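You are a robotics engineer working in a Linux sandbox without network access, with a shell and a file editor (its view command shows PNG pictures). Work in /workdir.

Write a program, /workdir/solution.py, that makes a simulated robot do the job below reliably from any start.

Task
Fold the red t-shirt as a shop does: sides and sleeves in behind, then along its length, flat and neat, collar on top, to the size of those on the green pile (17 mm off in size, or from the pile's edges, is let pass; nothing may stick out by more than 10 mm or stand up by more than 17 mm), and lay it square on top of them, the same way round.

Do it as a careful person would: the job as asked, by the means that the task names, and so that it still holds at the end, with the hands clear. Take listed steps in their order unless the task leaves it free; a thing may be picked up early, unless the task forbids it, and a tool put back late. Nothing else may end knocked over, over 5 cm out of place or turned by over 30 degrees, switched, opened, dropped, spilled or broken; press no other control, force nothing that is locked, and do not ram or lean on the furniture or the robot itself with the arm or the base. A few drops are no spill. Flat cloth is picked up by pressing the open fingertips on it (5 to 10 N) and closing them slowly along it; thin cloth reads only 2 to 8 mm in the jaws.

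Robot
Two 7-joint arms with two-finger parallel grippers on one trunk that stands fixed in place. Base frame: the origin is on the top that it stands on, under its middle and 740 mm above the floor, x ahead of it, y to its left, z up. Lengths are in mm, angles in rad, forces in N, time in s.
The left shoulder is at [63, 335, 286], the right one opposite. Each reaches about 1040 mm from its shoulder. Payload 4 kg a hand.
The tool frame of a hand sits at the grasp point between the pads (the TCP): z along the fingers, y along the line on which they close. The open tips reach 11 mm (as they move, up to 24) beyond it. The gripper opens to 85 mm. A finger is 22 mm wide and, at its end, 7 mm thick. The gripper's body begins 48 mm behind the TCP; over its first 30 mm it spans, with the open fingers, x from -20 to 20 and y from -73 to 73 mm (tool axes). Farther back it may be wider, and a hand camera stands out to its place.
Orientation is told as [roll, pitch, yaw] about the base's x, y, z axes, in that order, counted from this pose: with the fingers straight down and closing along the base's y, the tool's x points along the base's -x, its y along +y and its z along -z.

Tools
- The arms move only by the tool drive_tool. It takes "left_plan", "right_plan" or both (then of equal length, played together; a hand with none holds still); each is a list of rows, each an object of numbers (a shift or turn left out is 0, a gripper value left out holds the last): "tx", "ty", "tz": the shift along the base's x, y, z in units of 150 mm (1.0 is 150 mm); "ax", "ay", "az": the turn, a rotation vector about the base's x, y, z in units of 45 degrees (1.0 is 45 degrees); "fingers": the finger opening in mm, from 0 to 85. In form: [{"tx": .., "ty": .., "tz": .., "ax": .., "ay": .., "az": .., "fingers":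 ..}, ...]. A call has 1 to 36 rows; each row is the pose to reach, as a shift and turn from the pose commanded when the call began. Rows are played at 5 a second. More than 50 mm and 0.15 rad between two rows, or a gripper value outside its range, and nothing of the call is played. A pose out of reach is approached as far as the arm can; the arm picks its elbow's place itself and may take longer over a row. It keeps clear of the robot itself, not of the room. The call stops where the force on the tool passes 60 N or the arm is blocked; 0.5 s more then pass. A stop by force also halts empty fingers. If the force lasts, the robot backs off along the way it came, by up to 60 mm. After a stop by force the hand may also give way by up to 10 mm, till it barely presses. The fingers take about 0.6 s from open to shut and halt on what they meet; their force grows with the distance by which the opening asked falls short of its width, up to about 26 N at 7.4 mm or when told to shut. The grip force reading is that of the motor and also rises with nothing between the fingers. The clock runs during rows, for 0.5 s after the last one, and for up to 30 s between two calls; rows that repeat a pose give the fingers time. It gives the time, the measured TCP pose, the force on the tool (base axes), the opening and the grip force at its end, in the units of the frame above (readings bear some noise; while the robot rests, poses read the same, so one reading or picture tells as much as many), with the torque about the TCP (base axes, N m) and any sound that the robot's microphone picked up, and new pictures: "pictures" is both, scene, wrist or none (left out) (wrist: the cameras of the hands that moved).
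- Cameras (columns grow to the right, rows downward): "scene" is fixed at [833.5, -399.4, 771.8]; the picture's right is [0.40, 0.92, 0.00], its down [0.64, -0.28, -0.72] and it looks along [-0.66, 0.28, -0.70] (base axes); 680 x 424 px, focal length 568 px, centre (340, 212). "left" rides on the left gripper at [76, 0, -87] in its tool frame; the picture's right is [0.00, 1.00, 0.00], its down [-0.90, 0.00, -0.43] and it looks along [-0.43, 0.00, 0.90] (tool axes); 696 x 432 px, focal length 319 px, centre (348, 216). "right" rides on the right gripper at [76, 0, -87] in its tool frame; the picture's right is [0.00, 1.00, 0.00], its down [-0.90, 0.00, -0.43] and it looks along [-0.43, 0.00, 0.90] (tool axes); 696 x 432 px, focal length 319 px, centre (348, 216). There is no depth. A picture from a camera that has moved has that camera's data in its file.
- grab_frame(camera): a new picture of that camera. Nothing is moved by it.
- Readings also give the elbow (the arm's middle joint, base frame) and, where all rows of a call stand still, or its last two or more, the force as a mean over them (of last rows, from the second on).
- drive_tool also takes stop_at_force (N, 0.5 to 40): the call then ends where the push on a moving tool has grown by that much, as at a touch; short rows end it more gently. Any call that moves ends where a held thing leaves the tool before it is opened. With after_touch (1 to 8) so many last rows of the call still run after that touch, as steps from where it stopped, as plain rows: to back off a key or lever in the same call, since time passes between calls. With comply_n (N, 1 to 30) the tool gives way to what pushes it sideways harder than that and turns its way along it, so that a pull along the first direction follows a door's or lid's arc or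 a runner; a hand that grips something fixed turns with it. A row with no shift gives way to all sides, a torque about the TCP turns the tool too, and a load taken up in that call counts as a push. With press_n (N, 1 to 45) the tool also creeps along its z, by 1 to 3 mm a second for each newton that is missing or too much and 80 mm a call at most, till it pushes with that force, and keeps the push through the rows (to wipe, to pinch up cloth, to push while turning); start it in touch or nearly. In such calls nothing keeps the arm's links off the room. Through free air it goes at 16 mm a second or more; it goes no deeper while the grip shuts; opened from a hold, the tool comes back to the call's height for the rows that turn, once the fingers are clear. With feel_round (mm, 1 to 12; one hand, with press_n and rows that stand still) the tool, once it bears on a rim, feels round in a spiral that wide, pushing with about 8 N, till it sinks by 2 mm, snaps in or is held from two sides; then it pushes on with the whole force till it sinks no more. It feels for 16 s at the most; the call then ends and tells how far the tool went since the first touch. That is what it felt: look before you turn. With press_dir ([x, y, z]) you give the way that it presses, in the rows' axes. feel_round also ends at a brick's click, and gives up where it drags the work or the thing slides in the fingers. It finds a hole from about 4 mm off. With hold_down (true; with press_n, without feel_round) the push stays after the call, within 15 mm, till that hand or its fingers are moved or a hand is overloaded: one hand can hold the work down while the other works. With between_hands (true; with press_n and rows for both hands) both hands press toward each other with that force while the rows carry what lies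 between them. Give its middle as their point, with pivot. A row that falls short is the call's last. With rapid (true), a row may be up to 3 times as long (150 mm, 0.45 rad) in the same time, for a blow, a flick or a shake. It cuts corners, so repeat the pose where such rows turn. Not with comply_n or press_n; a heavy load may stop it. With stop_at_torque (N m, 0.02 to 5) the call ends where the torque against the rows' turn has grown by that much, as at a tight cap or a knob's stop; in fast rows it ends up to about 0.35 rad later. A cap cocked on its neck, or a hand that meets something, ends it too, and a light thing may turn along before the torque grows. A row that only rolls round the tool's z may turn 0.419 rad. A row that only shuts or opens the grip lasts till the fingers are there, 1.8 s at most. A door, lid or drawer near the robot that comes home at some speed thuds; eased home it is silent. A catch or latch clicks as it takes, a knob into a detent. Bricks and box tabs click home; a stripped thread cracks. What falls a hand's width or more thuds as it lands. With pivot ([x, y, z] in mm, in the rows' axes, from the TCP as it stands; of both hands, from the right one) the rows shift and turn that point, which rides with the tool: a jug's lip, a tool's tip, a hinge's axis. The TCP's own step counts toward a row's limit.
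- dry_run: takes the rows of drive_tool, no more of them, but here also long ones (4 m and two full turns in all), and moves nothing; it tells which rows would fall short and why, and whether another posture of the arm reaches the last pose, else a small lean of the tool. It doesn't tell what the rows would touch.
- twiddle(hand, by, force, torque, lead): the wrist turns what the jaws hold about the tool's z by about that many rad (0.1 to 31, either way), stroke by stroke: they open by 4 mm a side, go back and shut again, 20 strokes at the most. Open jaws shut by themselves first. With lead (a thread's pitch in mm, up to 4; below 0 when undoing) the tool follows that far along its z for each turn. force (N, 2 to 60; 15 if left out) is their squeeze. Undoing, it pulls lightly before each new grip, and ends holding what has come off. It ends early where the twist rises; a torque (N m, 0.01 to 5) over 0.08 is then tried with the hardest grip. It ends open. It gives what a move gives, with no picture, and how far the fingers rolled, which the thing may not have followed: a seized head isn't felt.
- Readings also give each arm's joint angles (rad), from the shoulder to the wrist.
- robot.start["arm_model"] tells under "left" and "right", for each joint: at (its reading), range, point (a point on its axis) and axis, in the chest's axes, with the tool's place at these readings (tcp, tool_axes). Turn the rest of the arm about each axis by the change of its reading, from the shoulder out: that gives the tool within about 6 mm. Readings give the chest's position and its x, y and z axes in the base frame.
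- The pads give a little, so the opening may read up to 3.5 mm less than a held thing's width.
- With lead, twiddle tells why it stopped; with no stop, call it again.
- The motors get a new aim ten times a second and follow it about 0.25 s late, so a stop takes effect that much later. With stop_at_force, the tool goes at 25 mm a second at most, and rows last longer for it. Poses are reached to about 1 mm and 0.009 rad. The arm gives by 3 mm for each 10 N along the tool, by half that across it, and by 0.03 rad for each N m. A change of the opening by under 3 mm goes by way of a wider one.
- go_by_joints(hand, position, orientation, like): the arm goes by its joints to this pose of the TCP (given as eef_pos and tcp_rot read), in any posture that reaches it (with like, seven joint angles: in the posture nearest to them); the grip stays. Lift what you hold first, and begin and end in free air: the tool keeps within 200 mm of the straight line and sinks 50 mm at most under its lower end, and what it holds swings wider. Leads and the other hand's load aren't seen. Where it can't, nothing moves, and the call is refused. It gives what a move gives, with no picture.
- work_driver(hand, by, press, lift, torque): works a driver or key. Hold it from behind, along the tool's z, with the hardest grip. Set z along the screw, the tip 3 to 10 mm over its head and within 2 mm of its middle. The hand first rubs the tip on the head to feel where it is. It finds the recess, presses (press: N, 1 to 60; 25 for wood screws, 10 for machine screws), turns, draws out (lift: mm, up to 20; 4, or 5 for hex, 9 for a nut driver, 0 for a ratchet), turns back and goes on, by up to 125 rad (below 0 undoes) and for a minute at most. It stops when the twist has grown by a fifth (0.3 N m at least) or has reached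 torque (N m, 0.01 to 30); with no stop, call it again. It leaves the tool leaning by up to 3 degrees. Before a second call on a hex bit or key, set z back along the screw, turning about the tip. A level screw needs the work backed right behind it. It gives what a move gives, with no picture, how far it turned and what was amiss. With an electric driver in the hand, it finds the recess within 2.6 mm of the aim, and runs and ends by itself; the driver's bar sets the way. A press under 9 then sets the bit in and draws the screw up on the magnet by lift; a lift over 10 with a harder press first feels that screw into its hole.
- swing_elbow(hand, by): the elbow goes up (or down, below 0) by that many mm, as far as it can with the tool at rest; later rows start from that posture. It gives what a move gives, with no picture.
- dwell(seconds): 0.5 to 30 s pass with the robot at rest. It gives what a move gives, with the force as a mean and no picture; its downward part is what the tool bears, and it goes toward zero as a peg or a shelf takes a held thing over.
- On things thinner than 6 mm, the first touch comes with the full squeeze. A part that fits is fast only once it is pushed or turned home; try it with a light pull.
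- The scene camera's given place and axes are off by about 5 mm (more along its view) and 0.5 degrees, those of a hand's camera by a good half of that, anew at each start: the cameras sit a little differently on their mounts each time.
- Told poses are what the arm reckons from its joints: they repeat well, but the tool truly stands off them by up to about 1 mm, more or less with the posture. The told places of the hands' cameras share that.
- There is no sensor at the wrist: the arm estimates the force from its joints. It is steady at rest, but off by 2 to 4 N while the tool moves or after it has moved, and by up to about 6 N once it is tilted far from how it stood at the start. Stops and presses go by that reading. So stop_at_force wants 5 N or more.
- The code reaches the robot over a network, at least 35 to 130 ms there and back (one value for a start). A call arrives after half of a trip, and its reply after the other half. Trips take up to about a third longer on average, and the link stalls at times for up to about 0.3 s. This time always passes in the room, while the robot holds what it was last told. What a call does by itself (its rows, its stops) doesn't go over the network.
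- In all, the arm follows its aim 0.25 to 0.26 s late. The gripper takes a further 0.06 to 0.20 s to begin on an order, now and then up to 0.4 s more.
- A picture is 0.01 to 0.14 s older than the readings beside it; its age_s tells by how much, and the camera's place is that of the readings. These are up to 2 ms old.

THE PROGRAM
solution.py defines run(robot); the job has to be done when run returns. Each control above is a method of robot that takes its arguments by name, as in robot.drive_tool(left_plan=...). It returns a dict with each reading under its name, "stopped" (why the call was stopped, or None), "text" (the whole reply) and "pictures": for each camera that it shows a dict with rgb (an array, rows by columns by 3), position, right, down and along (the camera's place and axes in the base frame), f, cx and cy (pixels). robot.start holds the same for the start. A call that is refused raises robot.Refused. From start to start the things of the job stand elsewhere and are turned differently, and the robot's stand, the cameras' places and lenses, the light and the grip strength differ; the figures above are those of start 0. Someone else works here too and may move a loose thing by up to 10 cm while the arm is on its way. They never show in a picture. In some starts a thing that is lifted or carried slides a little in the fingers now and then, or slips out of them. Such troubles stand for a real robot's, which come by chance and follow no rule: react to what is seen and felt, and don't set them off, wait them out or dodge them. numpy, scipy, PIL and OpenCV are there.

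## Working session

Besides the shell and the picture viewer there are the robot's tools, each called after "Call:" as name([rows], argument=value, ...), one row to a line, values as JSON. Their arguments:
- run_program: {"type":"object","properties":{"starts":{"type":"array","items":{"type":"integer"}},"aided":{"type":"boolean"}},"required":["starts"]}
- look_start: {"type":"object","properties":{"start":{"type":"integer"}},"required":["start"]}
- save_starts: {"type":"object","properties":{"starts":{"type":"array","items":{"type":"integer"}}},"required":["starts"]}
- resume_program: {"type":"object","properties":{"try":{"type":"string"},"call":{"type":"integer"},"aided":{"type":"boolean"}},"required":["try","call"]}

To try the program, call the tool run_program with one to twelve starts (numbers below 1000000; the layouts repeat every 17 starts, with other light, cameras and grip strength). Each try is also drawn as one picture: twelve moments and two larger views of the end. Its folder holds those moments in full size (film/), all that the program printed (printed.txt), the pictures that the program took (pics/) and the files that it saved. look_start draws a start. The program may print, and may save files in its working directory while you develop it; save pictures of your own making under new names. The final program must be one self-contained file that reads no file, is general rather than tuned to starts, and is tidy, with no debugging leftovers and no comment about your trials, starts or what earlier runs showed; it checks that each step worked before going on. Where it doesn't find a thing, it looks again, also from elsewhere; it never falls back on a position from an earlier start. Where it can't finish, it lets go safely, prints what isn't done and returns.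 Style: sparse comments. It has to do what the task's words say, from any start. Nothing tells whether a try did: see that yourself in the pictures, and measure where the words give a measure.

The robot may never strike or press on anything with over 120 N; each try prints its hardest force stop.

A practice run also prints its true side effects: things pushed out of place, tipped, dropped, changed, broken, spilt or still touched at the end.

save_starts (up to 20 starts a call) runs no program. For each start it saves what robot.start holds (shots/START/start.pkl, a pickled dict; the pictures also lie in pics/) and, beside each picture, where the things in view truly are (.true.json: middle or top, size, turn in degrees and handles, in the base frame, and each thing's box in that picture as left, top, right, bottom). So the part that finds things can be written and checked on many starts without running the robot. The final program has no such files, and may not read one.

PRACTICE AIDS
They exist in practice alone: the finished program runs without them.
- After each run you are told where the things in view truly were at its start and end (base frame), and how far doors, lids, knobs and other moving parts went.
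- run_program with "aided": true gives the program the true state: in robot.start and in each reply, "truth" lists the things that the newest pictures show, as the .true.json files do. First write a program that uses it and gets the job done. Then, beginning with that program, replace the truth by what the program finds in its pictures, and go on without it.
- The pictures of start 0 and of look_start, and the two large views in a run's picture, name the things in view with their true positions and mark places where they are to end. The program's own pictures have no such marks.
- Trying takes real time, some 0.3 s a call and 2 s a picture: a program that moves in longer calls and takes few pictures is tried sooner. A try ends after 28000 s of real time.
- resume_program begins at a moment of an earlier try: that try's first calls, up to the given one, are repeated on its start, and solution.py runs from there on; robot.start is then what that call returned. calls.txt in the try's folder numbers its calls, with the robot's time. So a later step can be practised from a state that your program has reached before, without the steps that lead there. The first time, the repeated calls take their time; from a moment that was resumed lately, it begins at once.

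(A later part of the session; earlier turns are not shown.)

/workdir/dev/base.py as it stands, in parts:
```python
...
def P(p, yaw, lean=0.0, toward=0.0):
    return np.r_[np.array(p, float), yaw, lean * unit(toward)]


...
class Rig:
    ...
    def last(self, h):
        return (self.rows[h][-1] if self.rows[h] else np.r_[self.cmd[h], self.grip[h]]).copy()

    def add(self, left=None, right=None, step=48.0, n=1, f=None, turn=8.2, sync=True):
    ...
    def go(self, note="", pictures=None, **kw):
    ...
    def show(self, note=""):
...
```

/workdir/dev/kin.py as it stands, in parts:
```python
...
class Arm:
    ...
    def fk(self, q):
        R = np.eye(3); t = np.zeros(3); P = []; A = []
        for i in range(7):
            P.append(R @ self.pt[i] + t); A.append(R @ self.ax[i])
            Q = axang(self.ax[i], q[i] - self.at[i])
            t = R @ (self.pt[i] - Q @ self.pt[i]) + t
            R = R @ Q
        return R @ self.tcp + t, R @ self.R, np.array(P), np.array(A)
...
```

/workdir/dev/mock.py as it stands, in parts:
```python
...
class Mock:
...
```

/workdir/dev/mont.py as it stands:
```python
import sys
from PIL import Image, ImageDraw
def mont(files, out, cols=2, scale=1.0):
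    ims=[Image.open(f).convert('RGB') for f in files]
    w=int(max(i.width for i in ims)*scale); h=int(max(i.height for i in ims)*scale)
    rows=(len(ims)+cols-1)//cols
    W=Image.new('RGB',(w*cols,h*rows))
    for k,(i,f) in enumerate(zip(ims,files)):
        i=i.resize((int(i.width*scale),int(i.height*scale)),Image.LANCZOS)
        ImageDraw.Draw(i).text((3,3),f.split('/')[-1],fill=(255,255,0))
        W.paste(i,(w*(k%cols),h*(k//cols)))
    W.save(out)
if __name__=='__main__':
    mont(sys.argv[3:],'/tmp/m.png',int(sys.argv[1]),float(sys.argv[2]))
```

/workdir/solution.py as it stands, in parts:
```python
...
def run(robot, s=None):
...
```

View /tmp/m.png

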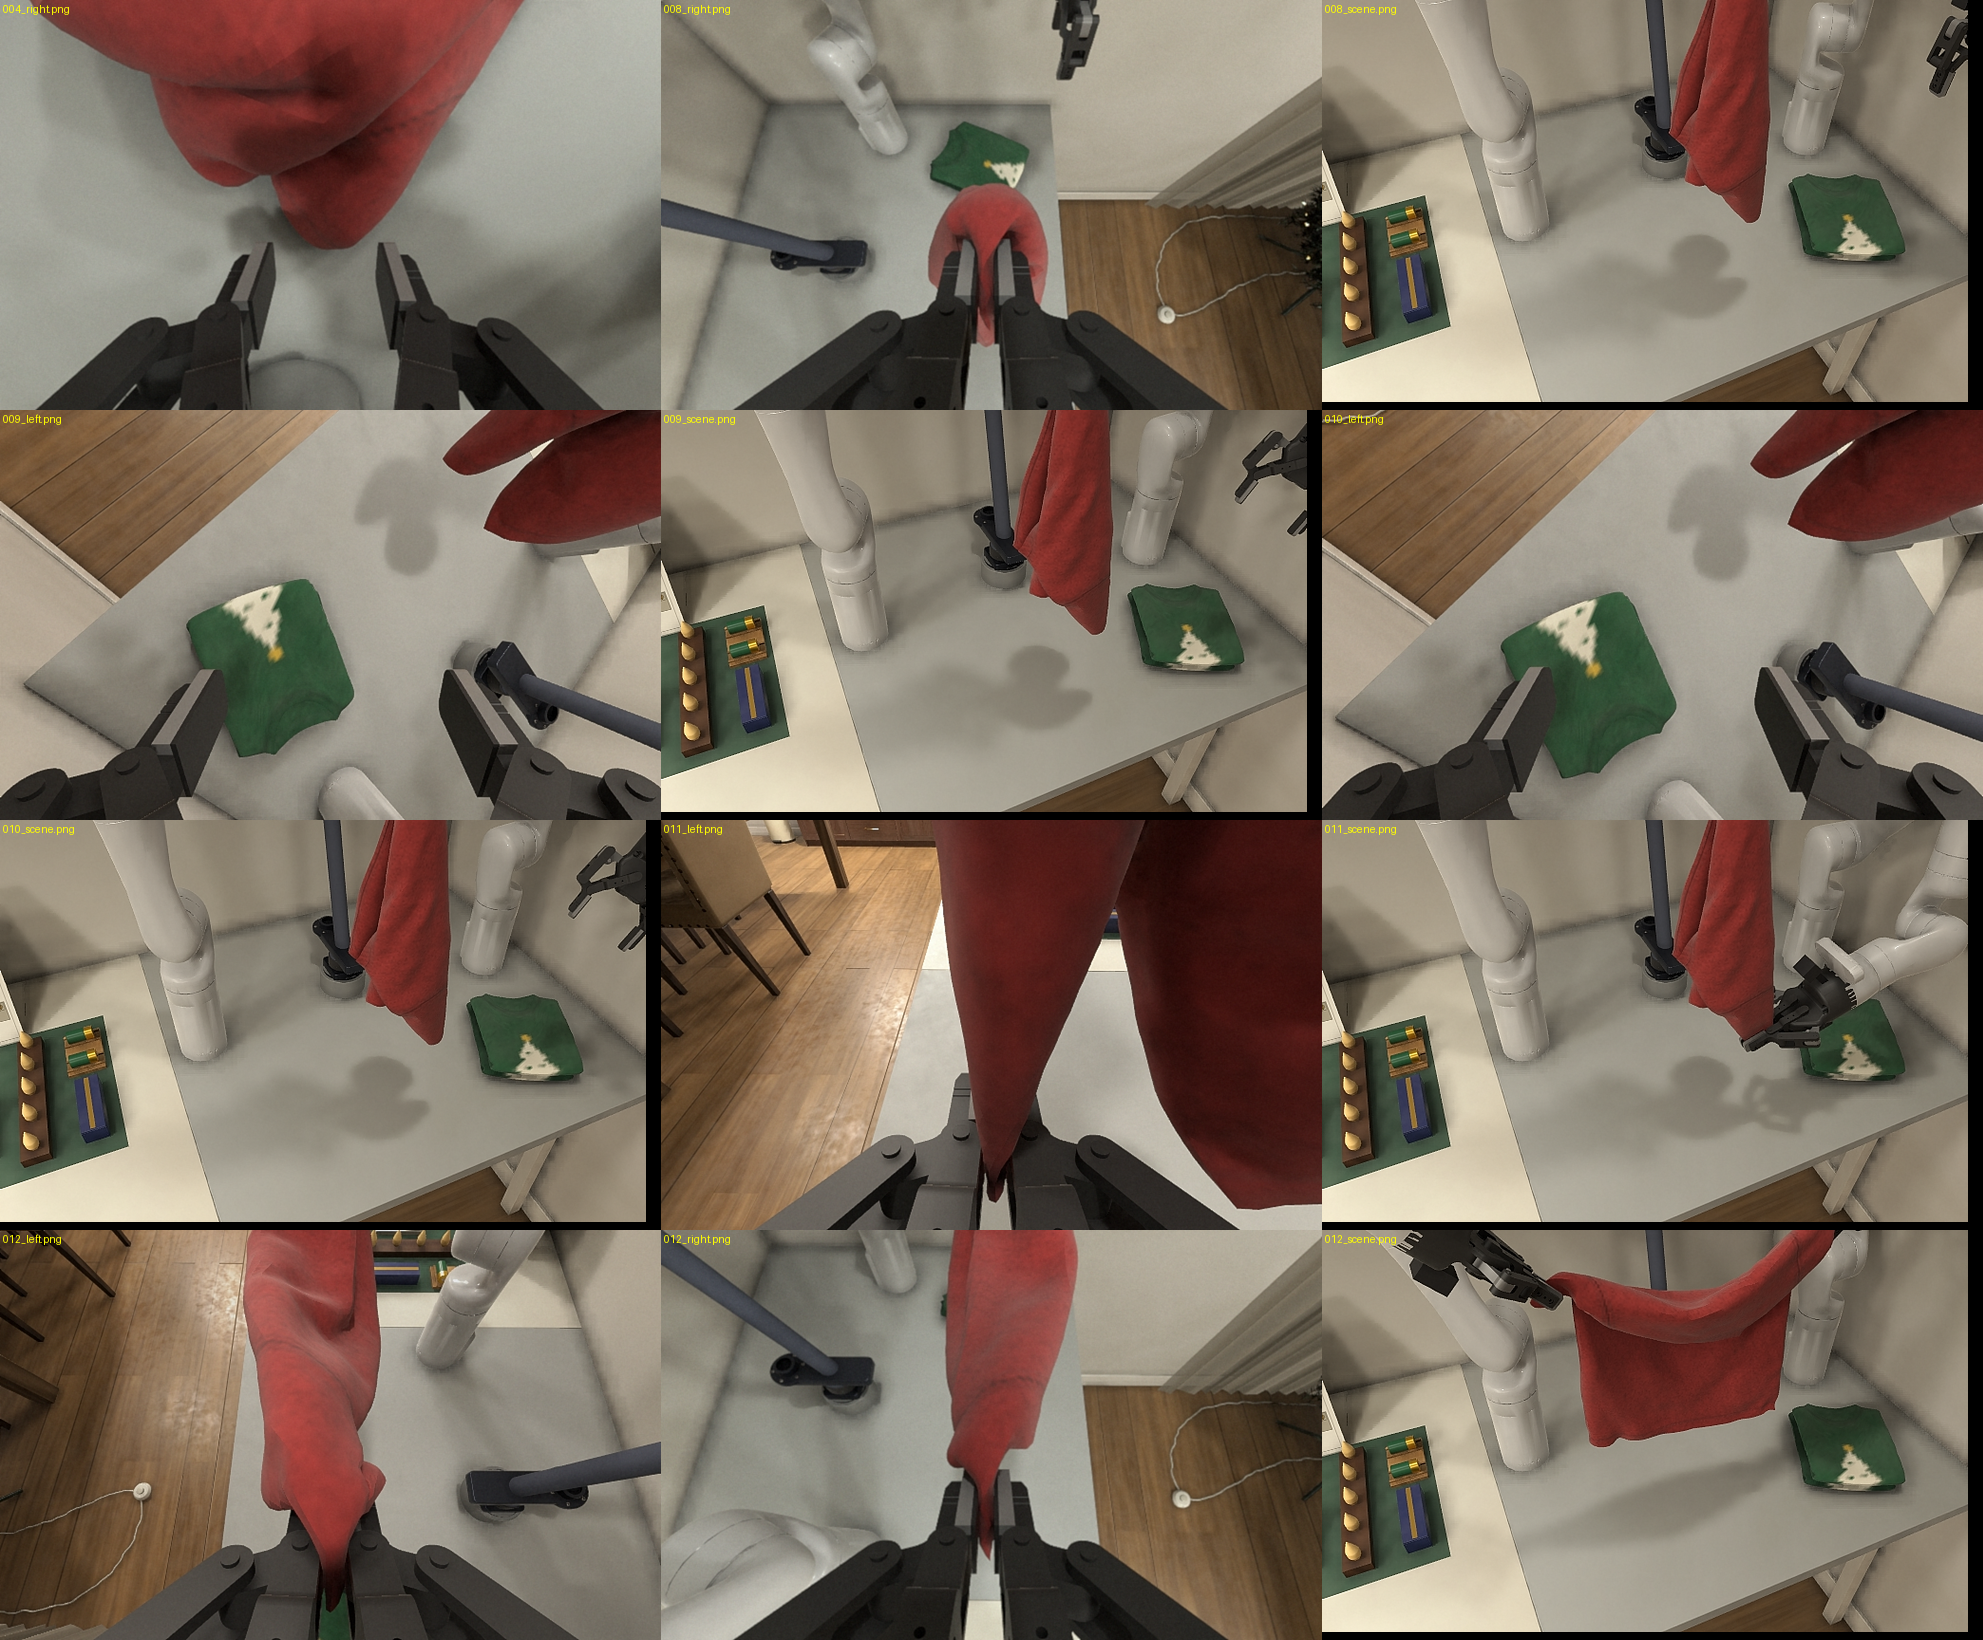

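```bash
cd /workdir; python3 dev/mont.py 3 0.95 runs/005_start7/pics/{008_scene,010_left,010_scene,016_scene}.png runs/005_start12/pics/{010_scene,012_right}.png runs/005_start16/pics/{008_scene,011_right,009_scene}.png; grep truth runs/005_start16/printed.txt | sed -n 5,7p
```

```text
     truth {'centre': [324.0, -163.0, 24.0], 'top_z': 71.0, 'own_corners': [[305.0, -160.0, 1.0], [353.0, -206.0, 1.0], [384.0, -236.0, 5.0], [240.0, -108.0, 1.0]], 'lies_open': 0.24, 'neck': [369.0, -263.0, 1.0]}
     truth {'centre': [331.0, -131.0, 397.0], 'top_z': 605.0, 'own_corners': [[355.0, -148.0, 179.0], [332.0, -108.0, 217.0], [293.0, -79.0, 413.0], [371.0, -88.0, 320.0]], 'lies_open': 0.12, 'neck': [326.0, -72.0, 565.0]}
     truth {'centre': [348.0, -374.0, 54.0], 'top_z': 203.0, 'own_corners': [[367.0, -230.0, 2.0], [340.0, -232.0, 11.0], [320.0, -353.0, 53.0], [430.0, -319.0, 19.0]], 'lies_open': 0.19, 'neck': [335.0, -370.0, 160.0]}
```

View /tmp/m.png

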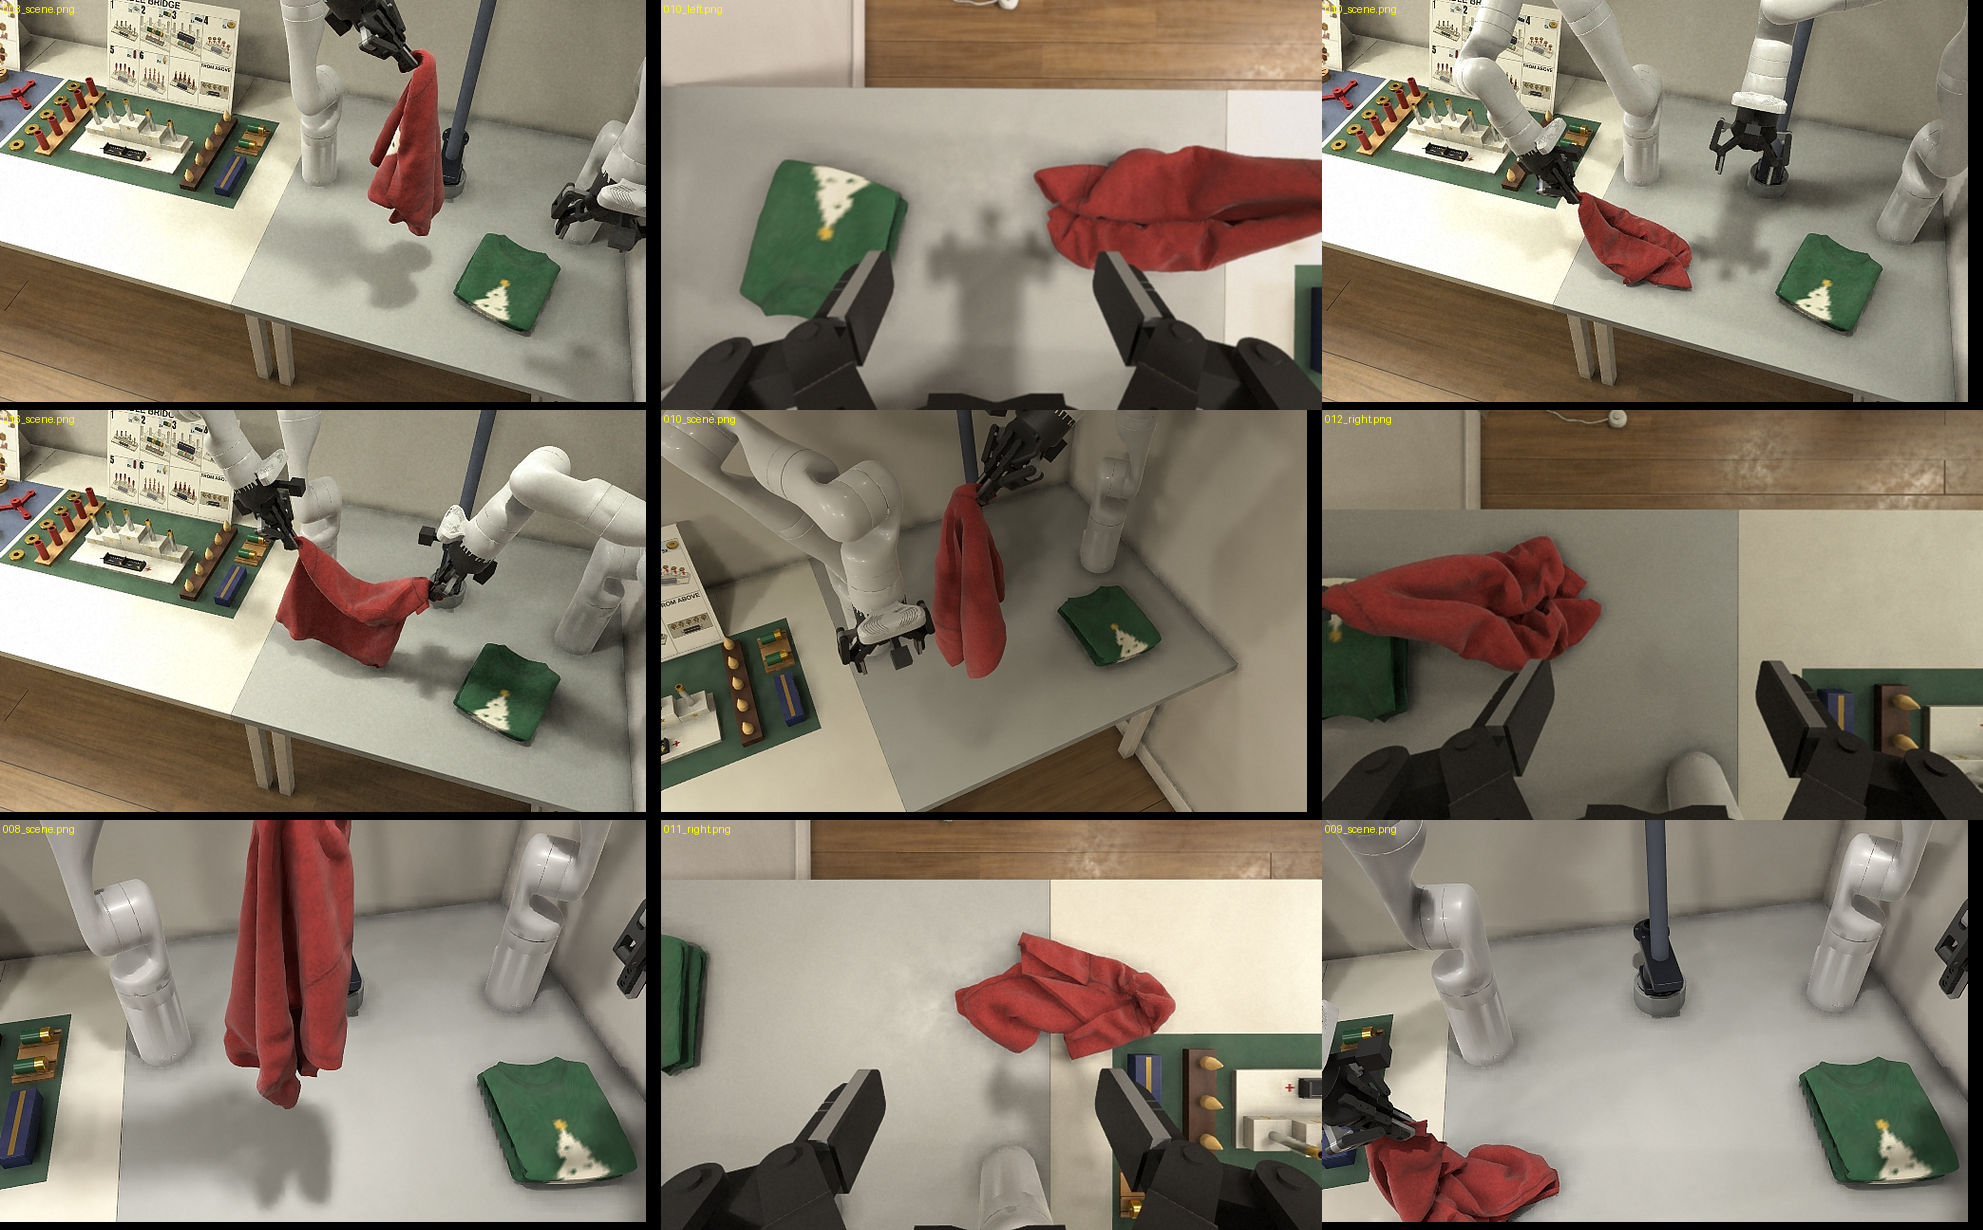

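```bash
cd /workdir; grep -E "^\[|^     [lr] " runs/005_start7/printed.txt | cut -c1-170 | sed 's/F \[.*\] w/w/' ; cd dev; python3 -c "
from kin import *
s = pickle.load(open('/workdir/shots/7/start.pkl', 'rb'))
a=Arm(s,'left')
for q in ([0.429, 1.306, -1.285, 1.421, 1.253, 1.337, 0.11],[-0.108, 0.941, -1.97, 1.847, 0.974, 1.367, -0.241],[-0.103, 0.093, 0.12, 1.85, -0.576, 1.379, 1.14]):
    print(a.fk(q)[2][[1,3,5,6]].round())
"; python3 -c "
import sys; sys.path.insert(0,'/workdir')
import mock, solution
solution.run(mock.Mock(7), 7)" | grep -E "^\[|^     l " | cut -c1-170 | sed 's/F \[.*\] w/w/' | tail -12
```

```text
[start] t 0.0 real 0 wall 19:04:00
     l [540.4  56.1 306.6   0.   -0.1  -0.1] w 85.2 0.0 [0.323, 0.641, -0.412, 1.005, 0.239, 1.539, 2.473]
     r [ 501.5 -457.1  271.3   -0.1    0.1   -0.1] w 85.2 0.1 [0.302, 0.485, 0.916, 1.511, -0.389, 1.337, -2.496]
[view] t 5.2 real 5 wall 19:04:05
     l [429.8 230.6 400.2 180.1   0.2  -0.4] w 85.2 0.0 [0.375, 0.159, 0.148, 1.386, -0.028, 1.595, -0.232]
     r [ 250.6 -109.4  379.7  180.2   24.9   -0.1] w 85.2 0.0 [1.248, -0.197, -0.038, 1.888, 0.421, 1.346, -1.358]
[over] t 7.1 real 9 wall 19:04:09
     l [430.  230.4 400.  179.9   0.1  -0.3] w 85.2 0.0 [0.375, 0.161, 0.147, 1.384, -0.028, 1.595, -0.229]
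     r [130.5 -23.9  74.9 154.7   0.2  -0.1] w 44.0 0.0 [1.281, 0.438, -0.082, 2.253, 0.089, 0.452, -1.876]
[down] t 8.0 real 13 wall 19:04:13
     l [430.  230.3 399.9 179.9   0.1  -0.3] w 85.2 0.0 [0.375, 0.161, 0.147, 1.384, -0.028, 1.595, -0.229]
     r [130.1 -23.8  25.7 154.8   0.3   0. ] w 44.0 0.5 [1.311, 0.579, -0.045, 2.292, 0.105, 0.271, -1.89]
[shut] t 11.0 real 39 wall 19:04:39
     l [430.  230.3 400.  179.9   0.1  -0.3] w 85.2 0.0 [0.375, 0.161, 0.147, 1.384, -0.028, 1.595, -0.229]
     r [130.7 -23.4  26.8 154.7  -0.2  -0.4] w 6.4 27.0 [1.299, 0.579, -0.054, 2.281, 0.101, 0.29, -1.881]
[hang] t 16.1 real 92 wall 19:05:33
     l [430.  230.3 399.9 179.9   0.1  -0.3] w 85.2 0.1 [0.375, 0.161, 0.147, 1.384, -0.028, 1.595, -0.229]
     r [ 329.9 -109.8  599.8  269.9    0.1   44.7] w 5.6 24.8 [1.141, -0.147, 0.925, 1.279, -0.649, 1.719, 1.182]
[line] t 19.3 real 119 wall 19:06:00
     l [430.  230.2 400.  179.9   0.1  -0.3] w 85.2 0.1 [0.375, 0.161, 0.147, 1.384, -0.028, 1.595, -0.229]
     r [ 339.9 -399.8  198.9  269.9    0.2   30. ] w 5.6 24.7 [1.613, -0.543, 2.016, 2.046, 0.009, 1.068, 1.976]
[look] t 22.0 real 145 wall 19:06:25
     l [300.8 -49.3 330.5 180.1  25.1  -0.2] w 85.2 0.0 [1.112, 0.229, -0.22, 1.621, 0.504, 1.222, -1.484]
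     r [ 340.1 -400.2  200.   270.     0.1   30.1] w 5.6 23.9 [1.609, -0.543, 2.014, 2.042, 0.007, 1.072, 1.976]
[over] t 25.4 real 171 wall 19:06:51
     l [ 366.5 -129.8   75.5   72.1   -0.1   -0.1] w 44.0 0.1 [0.426, 1.236, -1.33, 1.393, 1.19, 1.407, 0.138]
     r [ 340.  -400.2  200.   270.     0.1   30.1] w 5.6 24.5 [1.609, -0.543, 2.014, 2.044, 0.007, 1.072, 1.976]
[down] t 26.4 real 177 wall 19:06:57
     l [ 366.4 -129.7   25.4   72.1   -0.2    0.1] w 44.0 0.1 [0.429, 1.306, -1.283, 1.421, 1.255, 1.337, 0.11]
     r [ 340.  -400.3  200.   270.     0.1   30.1] w 5.6 25.1 [1.609, -0.543, 2.014, 2.044, 0.007, 1.072, 1.976]
[shut] t 38.8 real 259 wall 19:08:19
     l [ 366.7 -129.9   26.3   72.1   -0.2   -0.1] w 3.6 33.9 [0.429, 1.306, -1.285, 1.421, 1.253, 1.337, 0.11]
     r [ 340.  -400.3  200.   270.     0.1   30.1] w 5.6 24.8 [1.609, -0.543, 2.014, 2.044, 0.007, 1.072, 1.976]
[diag] t 41.9 real 285 wall 19:08:45
     l [280.  -20.4 298.7  83.3  -0.3 -21. ] w 3.6 33.0 [-0.108, 0.941, -1.97, 1.847, 0.974, 1.367, -0.241]
     r [ 276.6 -324.   352.8  269.6    0.6   29.7] w 6.0 24.9 [0.773, -0.339, 1.037, 1.965, -0.218, 1.468, 1.822]
[[  62.  335.  286.]
 [ 432.  171.  402.]
 [ 368. -130.  335.]
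 [ 367. -130.  168.]]
[[ 59. 335. 286.]
 [393. 380. 538.]
 [282.  91. 588.]
 [281.  31. 431.]]
[[ 59. 335. 286.]
 [ 99. 340. 705.]
 [386. 399. 590.]
 [385. 309. 450.]]
[line] t 17.3 real 0 wall 19:10:27
     l [429.8 230.  399.5 180.    0.   -0. ] w 85.0 0.0 [0.41, 0.16, 0.18, 1.39, -0.03, 1.6, -0.23]
[look] t 19.3 real 0 wall 19:10:27
     l [299.8 -50.  329.6 180.   25.   -0. ] w 85.0 0.0 [1.11, 0.23, -0.22, 1.62, 0.51, 1.22, -1.48]
[over] t 21.4 real 0 wall 19:10:27
     l [215.9   1.8  74.6  66.2  -0.   -0. ] w 44.0 0.0 [0.7, 0.59, -0.59, 2.09, 0.56, 0.62, 0.31]
[down] t 22.4 real 0 wall 19:10:27
     l [215.7   1.8  25.1  66.2  -0.1  -0. ] w 44.0 0.0 [0.79, 0.69, -0.47, 2.12, 0.67, 0.48, 0.21]
[shut] t 24.2 real 0 wall 19:10:27
     l [215.7   1.8  25.1  66.2  -0.1  -0. ] w 3 0.0 [0.79, 0.69, -0.47, 2.12, 0.67, 0.48, 0.21]
[diag] t 27.0 real 0 wall 19:10:27
     l [249.8  97.6 419.6  90.   -0.  -30.1] w 3 0.0 [-0.49, -0.32, -0.55, 1.83, -0.69, 1.56, 1.53]
```

```bash
cd /workdir; cat > solution.py <<'EOF'
import sys, os, time
sys.path.insert(0, "/workdir/dev")
from base import *

def run(robot, s=None):
    s = s if s is not None else int(os.getcwd().split("start")[-1])
    sys.stdout = open("log.txt", "w")
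    g = Rig(robot); g.show("start")
    g.add(left=P([330, 170, 380], 180, 25, 0), right=P([330, -200, 400], 180, 25, 0), f=85).go("view", pictures="wrist")
    if s == 1:
        g.add(right=P([400, -330, 200], 180), f=85).go("a")
        g.add(right=P([400, -330, 200], 270), turn=23).go("pure roll")
        g.add(right=P([400, -330, 200], 180)).go("slow roll")
        g.add(right=[], f=0).go("shut empty")
        g.add(right=[], f=0).go("shut empty again")
        g.add(right=[], f=40).go("open")
        for w in (60, 40, 25, 0):
            g.add(right=[400, -330, 32], f=w).go("over")
            for z in (26, 24, 23, 22, 21, 20, 19, 18):
                g.add(right=[400, -330, z]).go("w%d z%d" % (w, z))
                if g.r["right_force"][2] > 14: break
        g.add(right=[400, -330, 200], f=40).go("up")
        for f in (30, 20, 10, 0, 0): g.add(right=g.last("right")[:3] + [0, 0, .3], f=f)
        g.go("shut with creep")
    if s == 2:
        g.r = robot.swing_elbow(hand="left", by=-60); g.show("swing down"); print(g.r["text"])
        g.r = robot.swing_elbow(hand="left", by=300); g.show("swing up"); print(g.r["text"])
        g.r = robot.go_by_joints(hand="left", position=[400, 0, 200], orientation=[0, 0, 1.57], like=[0.77, 0.5, 0, 1.7, 0, 0.9, 0.8]); g.show("joints"); print(g.r["text"])
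        g.r = robot.go_by_joints(hand="left", position=[400, 0, 200], orientation=[0, 0, 1.57], like=[0.3, 0.7, -0.8, 1.7, 0.6, 1.0, 0.8]); g.show("joints"); print(g.r["text"])
        g.r = robot.go_by_joints(hand="right", position=[200, -420, 120], orientation=[0, 0.3, 0], like=[-0.57, 0.3, 0, 2.4, 0, 0.1, -2.5]); g.show("joints"); print(g.r["text"])
        print(robot.dry_run(left_plan=[dict(tx=0.6, ty=-2.3, tz=-1.0)]))
        print(robot.dry_run(left_plan=[dict(tx=-1.0, ty=-2.6, tz=-0.5)]))
        print(robot.dry_run(left_plan=[dict(tx=-2.2, ty=-1.3, tz=-1.0)]))
EOF
```

```text
(no output)
```

Call:
run_program(starts=[1,2,3,4,5,6,8,9,10,11,13,14], aided=true)

```text
start 1: the program ran to its end; ended at 47 s after 43 calls; force stops 0; side effects: none; picture: runs/006_start1/film.png
truly, at the start (base frame, mm): red t-shirt middle [262.0, -129.0, 26.0], its own corners (two of the hem, then the upper outer ends) [[243.0, -129.0, 1.0], [296.0, -170.0, 1.0], [330.0, -195.0, 5.0], [173.0, -86.0, 1.0]], the middle of its top edge [306.0, -235.0, 1.0], 24% lying open; folded t-shirt middle [326.0, 261.0, 31.0], turned 100.0 degrees; folded t-shirt middle [315.0, 249.0, 10.0], turned 98.0 degrees
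truly, at the end (base frame, mm): red t-shirt middle [262.0, -129.0, 26.0], its own corners (two of the hem, then the upper outer ends) [[243.0, -129.0, 1.0], [296.0, -170.0, 1.0], [330.0, -195.0, 5.0], [173.0, -86.0, 1.0]], the middle of its top edge [306.0, -235.0, 1.0], 24% lying open; folded t-shirt middle [326.0, 261.0, 31.0], turned 100.0 degrees; folded t-shirt middle [315.0, 249.0, 10.0], turned 98.0 degrees; battery cover middle [147.0, -550.0, 16.0], turned 180.0 degrees

start 2: the program ran to its end; ended at 20 s after 9 calls; force stops 0; side effects: none; picture: runs/006_start2/film.png
truly, at the start (base frame, mm): red t-shirt middle [228.0, -146.0, 26.0], its own corners (two of the hem, then the upper outer ends) [[209.0, -142.0, 1.0], [251.0, -194.0, 1.0], [277.0, -227.0, 5.0], [152.0, -82.0, 1.0]], the middle of its top edge [244.0, -260.0, 1.0], 24% lying open
truly, at the end (base frame, mm): red t-shirt middle [228.0, -146.0, 26.0], its own corners (two of the hem, then the upper outer ends) [[209.0, -142.0, 1.0], [251.0, -194.0, 1.0], [277.0, -227.0, 5.0], [152.0, -82.0, 1.0]], the middle of its top edge [244.0, -260.0, 1.0], 24% lying open; battery cover middle [147.0, -550.0, 16.0], turned 180.0 degrees; battery middle [26.0, -550.0, 21.0], turned 90.0 degrees; battery rest middle [-8.0, -550.0, 6.0], turned 90.0 degrees; battery middle [-42.0, -550.0, 21.0], turned 90.0 degrees; folded t-shirt middle [314.0, 271.0, 31.0], turned 80.0 degrees; folded t-shirt middle [304.0, 273.0, 10.0], turned 77.0 degrees

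start 3: the program ran to its end; ended at 5 s after 1 calls; force stops 0; side effects: none; picture: runs/006_start3/film.png
truly, at the start (base frame, mm): red t-shirt middle [243.0, -129.0, 26.0], its own corners (two of the hem, then the upper outer ends) [[224.0, -130.0, 1.0], [278.0, -169.0, 1.0], [313.0, -193.0, 5.0], [153.0, -89.0, 1.0]], the middle of its top edge [290.0, -234.0, 1.0], 24% lying open; folded t-shirt middle [326.0, 131.0, 31.0], turned 91.0 degrees; folded t-shirt middle [316.0, 127.0, 10.0], turned 89.0 degrees
truly, at the end (base frame, mm): red t-shirt middle [243.0, -129.0, 26.0], its own corners (two of the hem, then the upper outer ends) [[224.0, -130.0, 1.0], [278.0, -169.0, 1.0], [313.0, -193.0, 5.0], [153.0, -89.0, 1.0]], the middle of its top edge [290.0, -234.0, 1.0], 24% lying open; folded t-shirt middle [326.0, 131.0, 31.0], turned 91.0 degrees; folded t-shirt middle [316.0, 127.0, 10.0], turned 89.0 degrees

start 4: the program ran to its end; ended at 6 s after 1 calls; force stops 0; side effects: none; picture: runs/006_start4/film.png
truly, at the start (base frame, mm): red t-shirt middle [257.0, -45.0, 26.0], its own corners (two of the hem, then the upper outer ends) [[240.0, -37.0, 1.0], [272.0, -96.0, 1.0], [292.0, -133.0, 5.0], [194.0, 31.0, 1.0]], the middle of its top edge [253.0, -160.0, 1.0], 24% lying open; folded t-shirt middle [328.0, 141.0, 31.0], turned 73.0 degrees; folded t-shirt middle [319.0, 139.0, 10.0], turned 70.0 degrees
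truly, at the end (base frame, mm): red t-shirt middle [257.0, -45.0, 26.0], its own corners (two of the hem, then the upper outer ends) [[240.0, -37.0, 1.0], [272.0, -96.0, 1.0], [292.0, -133.0, 5.0], [194.0, 31.0, 1.0]], the middle of its top edge [253.0, -160.0, 1.0], 24% lying open; folded t-shirt middle [328.0, 141.0, 31.0], turned 73.0 degrees; folded t-shirt middle [319.0, 139.0, 10.0], turned 70.0 degrees

start 5: the program ran to its end; ended at 5 s after 1 calls; force stops 0; side effects: none; picture: runs/006_start5/film.png
truly, at the start (base frame, mm): red t-shirt middle [342.0, -136.0, 26.0], its own corners (two of the hem, then the upper outer ends) [[328.0, -123.0, 1.0], [336.0, -190.0, 1.0], [342.0, -231.0, 5.0], [310.0, -43.0, 1.0]], the middle of its top edge [297.0, -242.0, 1.0], 24% lying open
truly, at the end (base frame, mm): red t-shirt middle [342.0, -136.0, 26.0], its own corners (two of the hem, then the upper outer ends) [[328.0, -123.0, 1.0], [336.0, -190.0, 1.0], [342.0, -231.0, 5.0], [310.0, -43.0, 1.0]], the middle of its top edge [297.0, -242.0, 1.0], 24% lying open; folded t-shirt middle [289.0, 258.0, 31.0], turned 60.0 degrees; folded t-shirt middle [280.0, 255.0, 10.0], turned 57.0 degrees

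start 6: the program ran to its end; ended at 5 s after 1 calls; force stops 0; side effects: none; picture: runs/006_start6/film.png
truly, at the start (base frame, mm): red t-shirt middle [349.0, -46.0, 26.0], its own corners (two of the hem, then the upper outer ends) [[330.0, -45.0, 1.0], [380.0, -90.0, 1.0], [412.0, -117.0, 5.0], [264.0, 4.0, 1.0]], the middle of its top edge [384.0, -155.0, 1.0], 24% lying open; folded t-shirt middle [375.0, 181.0, 31.0], turned 66.0 degrees; folded t-shirt middle [366.0, 176.0, 10.0], turned 63.0 degrees; battery cover middle [197.0, -550.0, 16.0], turned 180.0 degrees
truly, at the end (base frame, mm): red t-shirt middle [349.0, -46.0, 26.0], its own corners (two of the hem, then the upper outer ends) [[330.0, -45.0, 1.0], [380.0, -90.0, 1.0], [412.0, -117.0, 5.0], [264.0, 4.0, 1.0]], the middle of its top edge [384.0, -155.0, 1.0], 24% lying open; folded t-shirt middle [375.0, 181.0, 31.0], turned 66.0 degrees; folded t-shirt middle [366.0, 176.0, 10.0], turned 63.0 degrees

start 8: the program ran to its end; ended at 5 s after 1 calls; force stops 0; side effects: none; picture: runs/006_start8/film.png
truly, at the start (base frame, mm): red t-shirt middle [317.0, -62.0, 26.0], its own corners (two of the hem, then the upper outer ends) [[300.0, -54.0, 1.0], [331.0, -113.0, 1.0], [352.0, -150.0, 5.0], [255.0, 15.0, 1.0]], the middle of its top edge [313.0, -177.0, 1.0], 24% lying open; folded t-shirt middle [303.0, 195.0, 31.0], turned 104.0 degrees; battery cover middle [147.0, -550.0, 16.0], turned 180.0 degrees; folded t-shirt middle [293.0, 182.0, 10.0], turned 101.0 degrees
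truly, at the end (base frame, mm): red t-shirt middle [317.0, -62.0, 26.0], its own corners (two of the hem, then the upper outer ends) [[300.0, -54.0, 1.0], [331.0, -113.0, 1.0], [352.0, -150.0, 5.0], [255.0, 15.0, 1.0]], the middle of its top edge [313.0, -177.0, 1.0], 24% lying open; folded t-shirt middle [303.0, 195.0, 31.0], turned 104.0 degrees; folded t-shirt middle [293.0, 182.0, 10.0], turned 101.0 degrees

start 9: the program ran to its end; ended at 5 s after 1 calls; force stops 0; side effects: none; picture: runs/006_start9/film.png
truly, at the start (base frame, mm): red t-shirt middle [282.0, -39.0, 26.0], its own corners (two of the hem, then the upper outer ends) [[265.0, -30.0, 1.0], [291.0, -92.0, 1.0], [308.0, -130.0, 5.0], [226.0, 42.0, 1.0]], the middle of its top edge [267.0, -153.0, 1.0], 24% lying open; folded t-shirt middle [324.0, 226.0, 31.0], turned 85.0 degrees; folded t-shirt middle [314.0, 228.0, 10.0], turned 82.0 degrees
truly, at the end (base frame, mm): red t-shirt middle [282.0, -39.0, 26.0], its own corners (two of the hem, then the upper outer ends) [[265.0, -30.0, 1.0], [291.0, -92.0, 1.0], [308.0, -130.0, 5.0], [226.0, 42.0, 1.0]], the middle of its top edge [267.0, -153.0, 1.0], 24% lying open; folded t-shirt middle [324.0, 226.0, 31.0], turned 85.0 degrees; folded t-shirt middle [314.0, 228.0, 10.0], turned 82.0 degrees

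start 10: the program ran to its end; ended at 5 s after 1 calls; force stops 0; side effects: none; picture: runs/006_start10/film.png
truly, at the start (base frame, mm): red t-shirt middle [345.0, -89.0, 26.0], its own corners (two of the hem, then the upper outer ends) [[330.0, -78.0, 1.0], [347.0, -142.0, 1.0], [359.0, -183.0, 5.0], [301.0, 0.0, 1.0]], the middle of its top edge [315.0, -200.0, 1.0], 24% lying open; folded t-shirt middle [322.0, 205.0, 31.0], turned 110.0 degrees; folded t-shirt middle [313.0, 195.0, 10.0], turned 108.0 degrees
truly, at the end (base frame, mm): red t-shirt middle [345.0, -89.0, 26.0], its own corners (two of the hem, then the upper outer ends) [[330.0, -78.0, 1.0], [347.0, -142.0, 1.0], [359.0, -183.0, 5.0], [301.0, 0.0, 1.0]], the middle of its top edge [315.0, -200.0, 1.0], 24% lying open; folded t-shirt middle [322.0, 205.0, 31.0], turned 110.0 degrees; folded t-shirt middle [313.0, 195.0, 10.0], turned 108.0 degrees

start 11: the program ran to its end; ended at 5 s after 1 calls; force stops 0; side effects: none; picture: runs/006_start11/film.png
truly, at the start (base frame, mm): red t-shirt middle [273.0, -79.0, 26.0], its own corners (two of the hem, then the upper outer ends) [[256.0, -71.0, 1.0], [288.0, -130.0, 1.0], [308.0, -167.0, 5.0], [210.0, -3.0, 1.0]], the middle of its top edge [270.0, -194.0, 1.0], 24% lying open; folded t-shirt middle [301.0, 268.0, 31.0], turned 117.0 degrees; folded t-shirt middle [295.0, 263.0, 10.0], turned 115.0 degrees; battery cover middle [147.0, -550.0, 16.0], turned 180.0 degrees
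truly, at the end (base frame, mm): red t-shirt middle [273.0, -79.0, 26.0], its own corners (two of the hem, then the upper outer ends) [[256.0, -71.0, 1.0], [288.0, -130.0, 1.0], [308.0, -167.0, 5.0], [210.0, -3.0, 1.0]], the middle of its top edge [270.0, -194.0, 1.0], 24% lying open; folded t-shirt middle [301.0, 268.0, 31.0], turned 117.0 degrees; folded t-shirt middle [295.0, 263.0, 10.0], turned 115.0 degrees

start 13: the program ran to its end; ended at 5 s after 1 calls; force stops 0; side effects: none; picture: runs/006_start13/film.png
truly, at the start (base frame, mm): red t-shirt middle [287.0, -117.0, 26.0], its own corners (two of the hem, then the upper outer ends) [[269.0, -112.0, 1.0], [306.0, -167.0, 1.0], [330.0, -202.0, 5.0], [217.0, -47.0, 1.0]], the middle of its top edge [293.0, -232.0, 1.0], 24% lying open; folded t-shirt middle [377.0, 149.0, 31.0], turned 85.0 degrees; folded t-shirt middle [367.0, 151.0, 10.0], turned 82.0 degrees
truly, at the end (base frame, mm): red t-shirt middle [287.0, -117.0, 26.0], its own corners (two of the hem, then the upper outer ends) [[269.0, -112.0, 1.0], [306.0, -167.0, 1.0], [330.0, -202.0, 5.0], [217.0, -47.0, 1.0]], the middle of its top edge [293.0, -232.0, 1.0], 24% lying open; folded t-shirt middle [377.0, 149.0, 31.0], turned 85.0 degrees; folded t-shirt middle [367.0, 151.0, 10.0], turned 82.0 degrees

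start 14: the program ran to its end; ended at 5 s after 1 calls; force stops 0; side effects: none; picture: runs/006_start14/film.png
truly, at the start (base frame, mm): red t-shirt middle [250.0, -44.0, 26.0], its own corners (two of the hem, then the upper outer ends) [[235.0, -32.0, 1.0], [247.0, -98.0, 1.0], [255.0, -139.0, 5.0], [213.0, 47.0, 1.0]], the middle of its top edge [210.0, -153.0, 1.0], 24% lying open; folded t-shirt middle [308.0, 216.0, 31.0], turned 121.0 degrees; folded t-shirt middle [302.0, 211.0, 10.0], turned 118.0 degrees
truly, at the end (base frame, mm): red t-shirt middle [250.0, -44.0, 26.0], its own corners (two of the hem, then the upper outer ends) [[235.0, -32.0, 1.0], [247.0, -98.0, 1.0], [255.0, -139.0, 5.0], [213.0, 47.0, 1.0]], the middle of its top edge [210.0, -153.0, 1.0], 24% lying open; folded t-shirt middle [308.0, 216.0, 31.0], turned 121.0 degrees; folded t-shirt middle [302.0, 211.0, 10.0], turned 118.0 degrees
```

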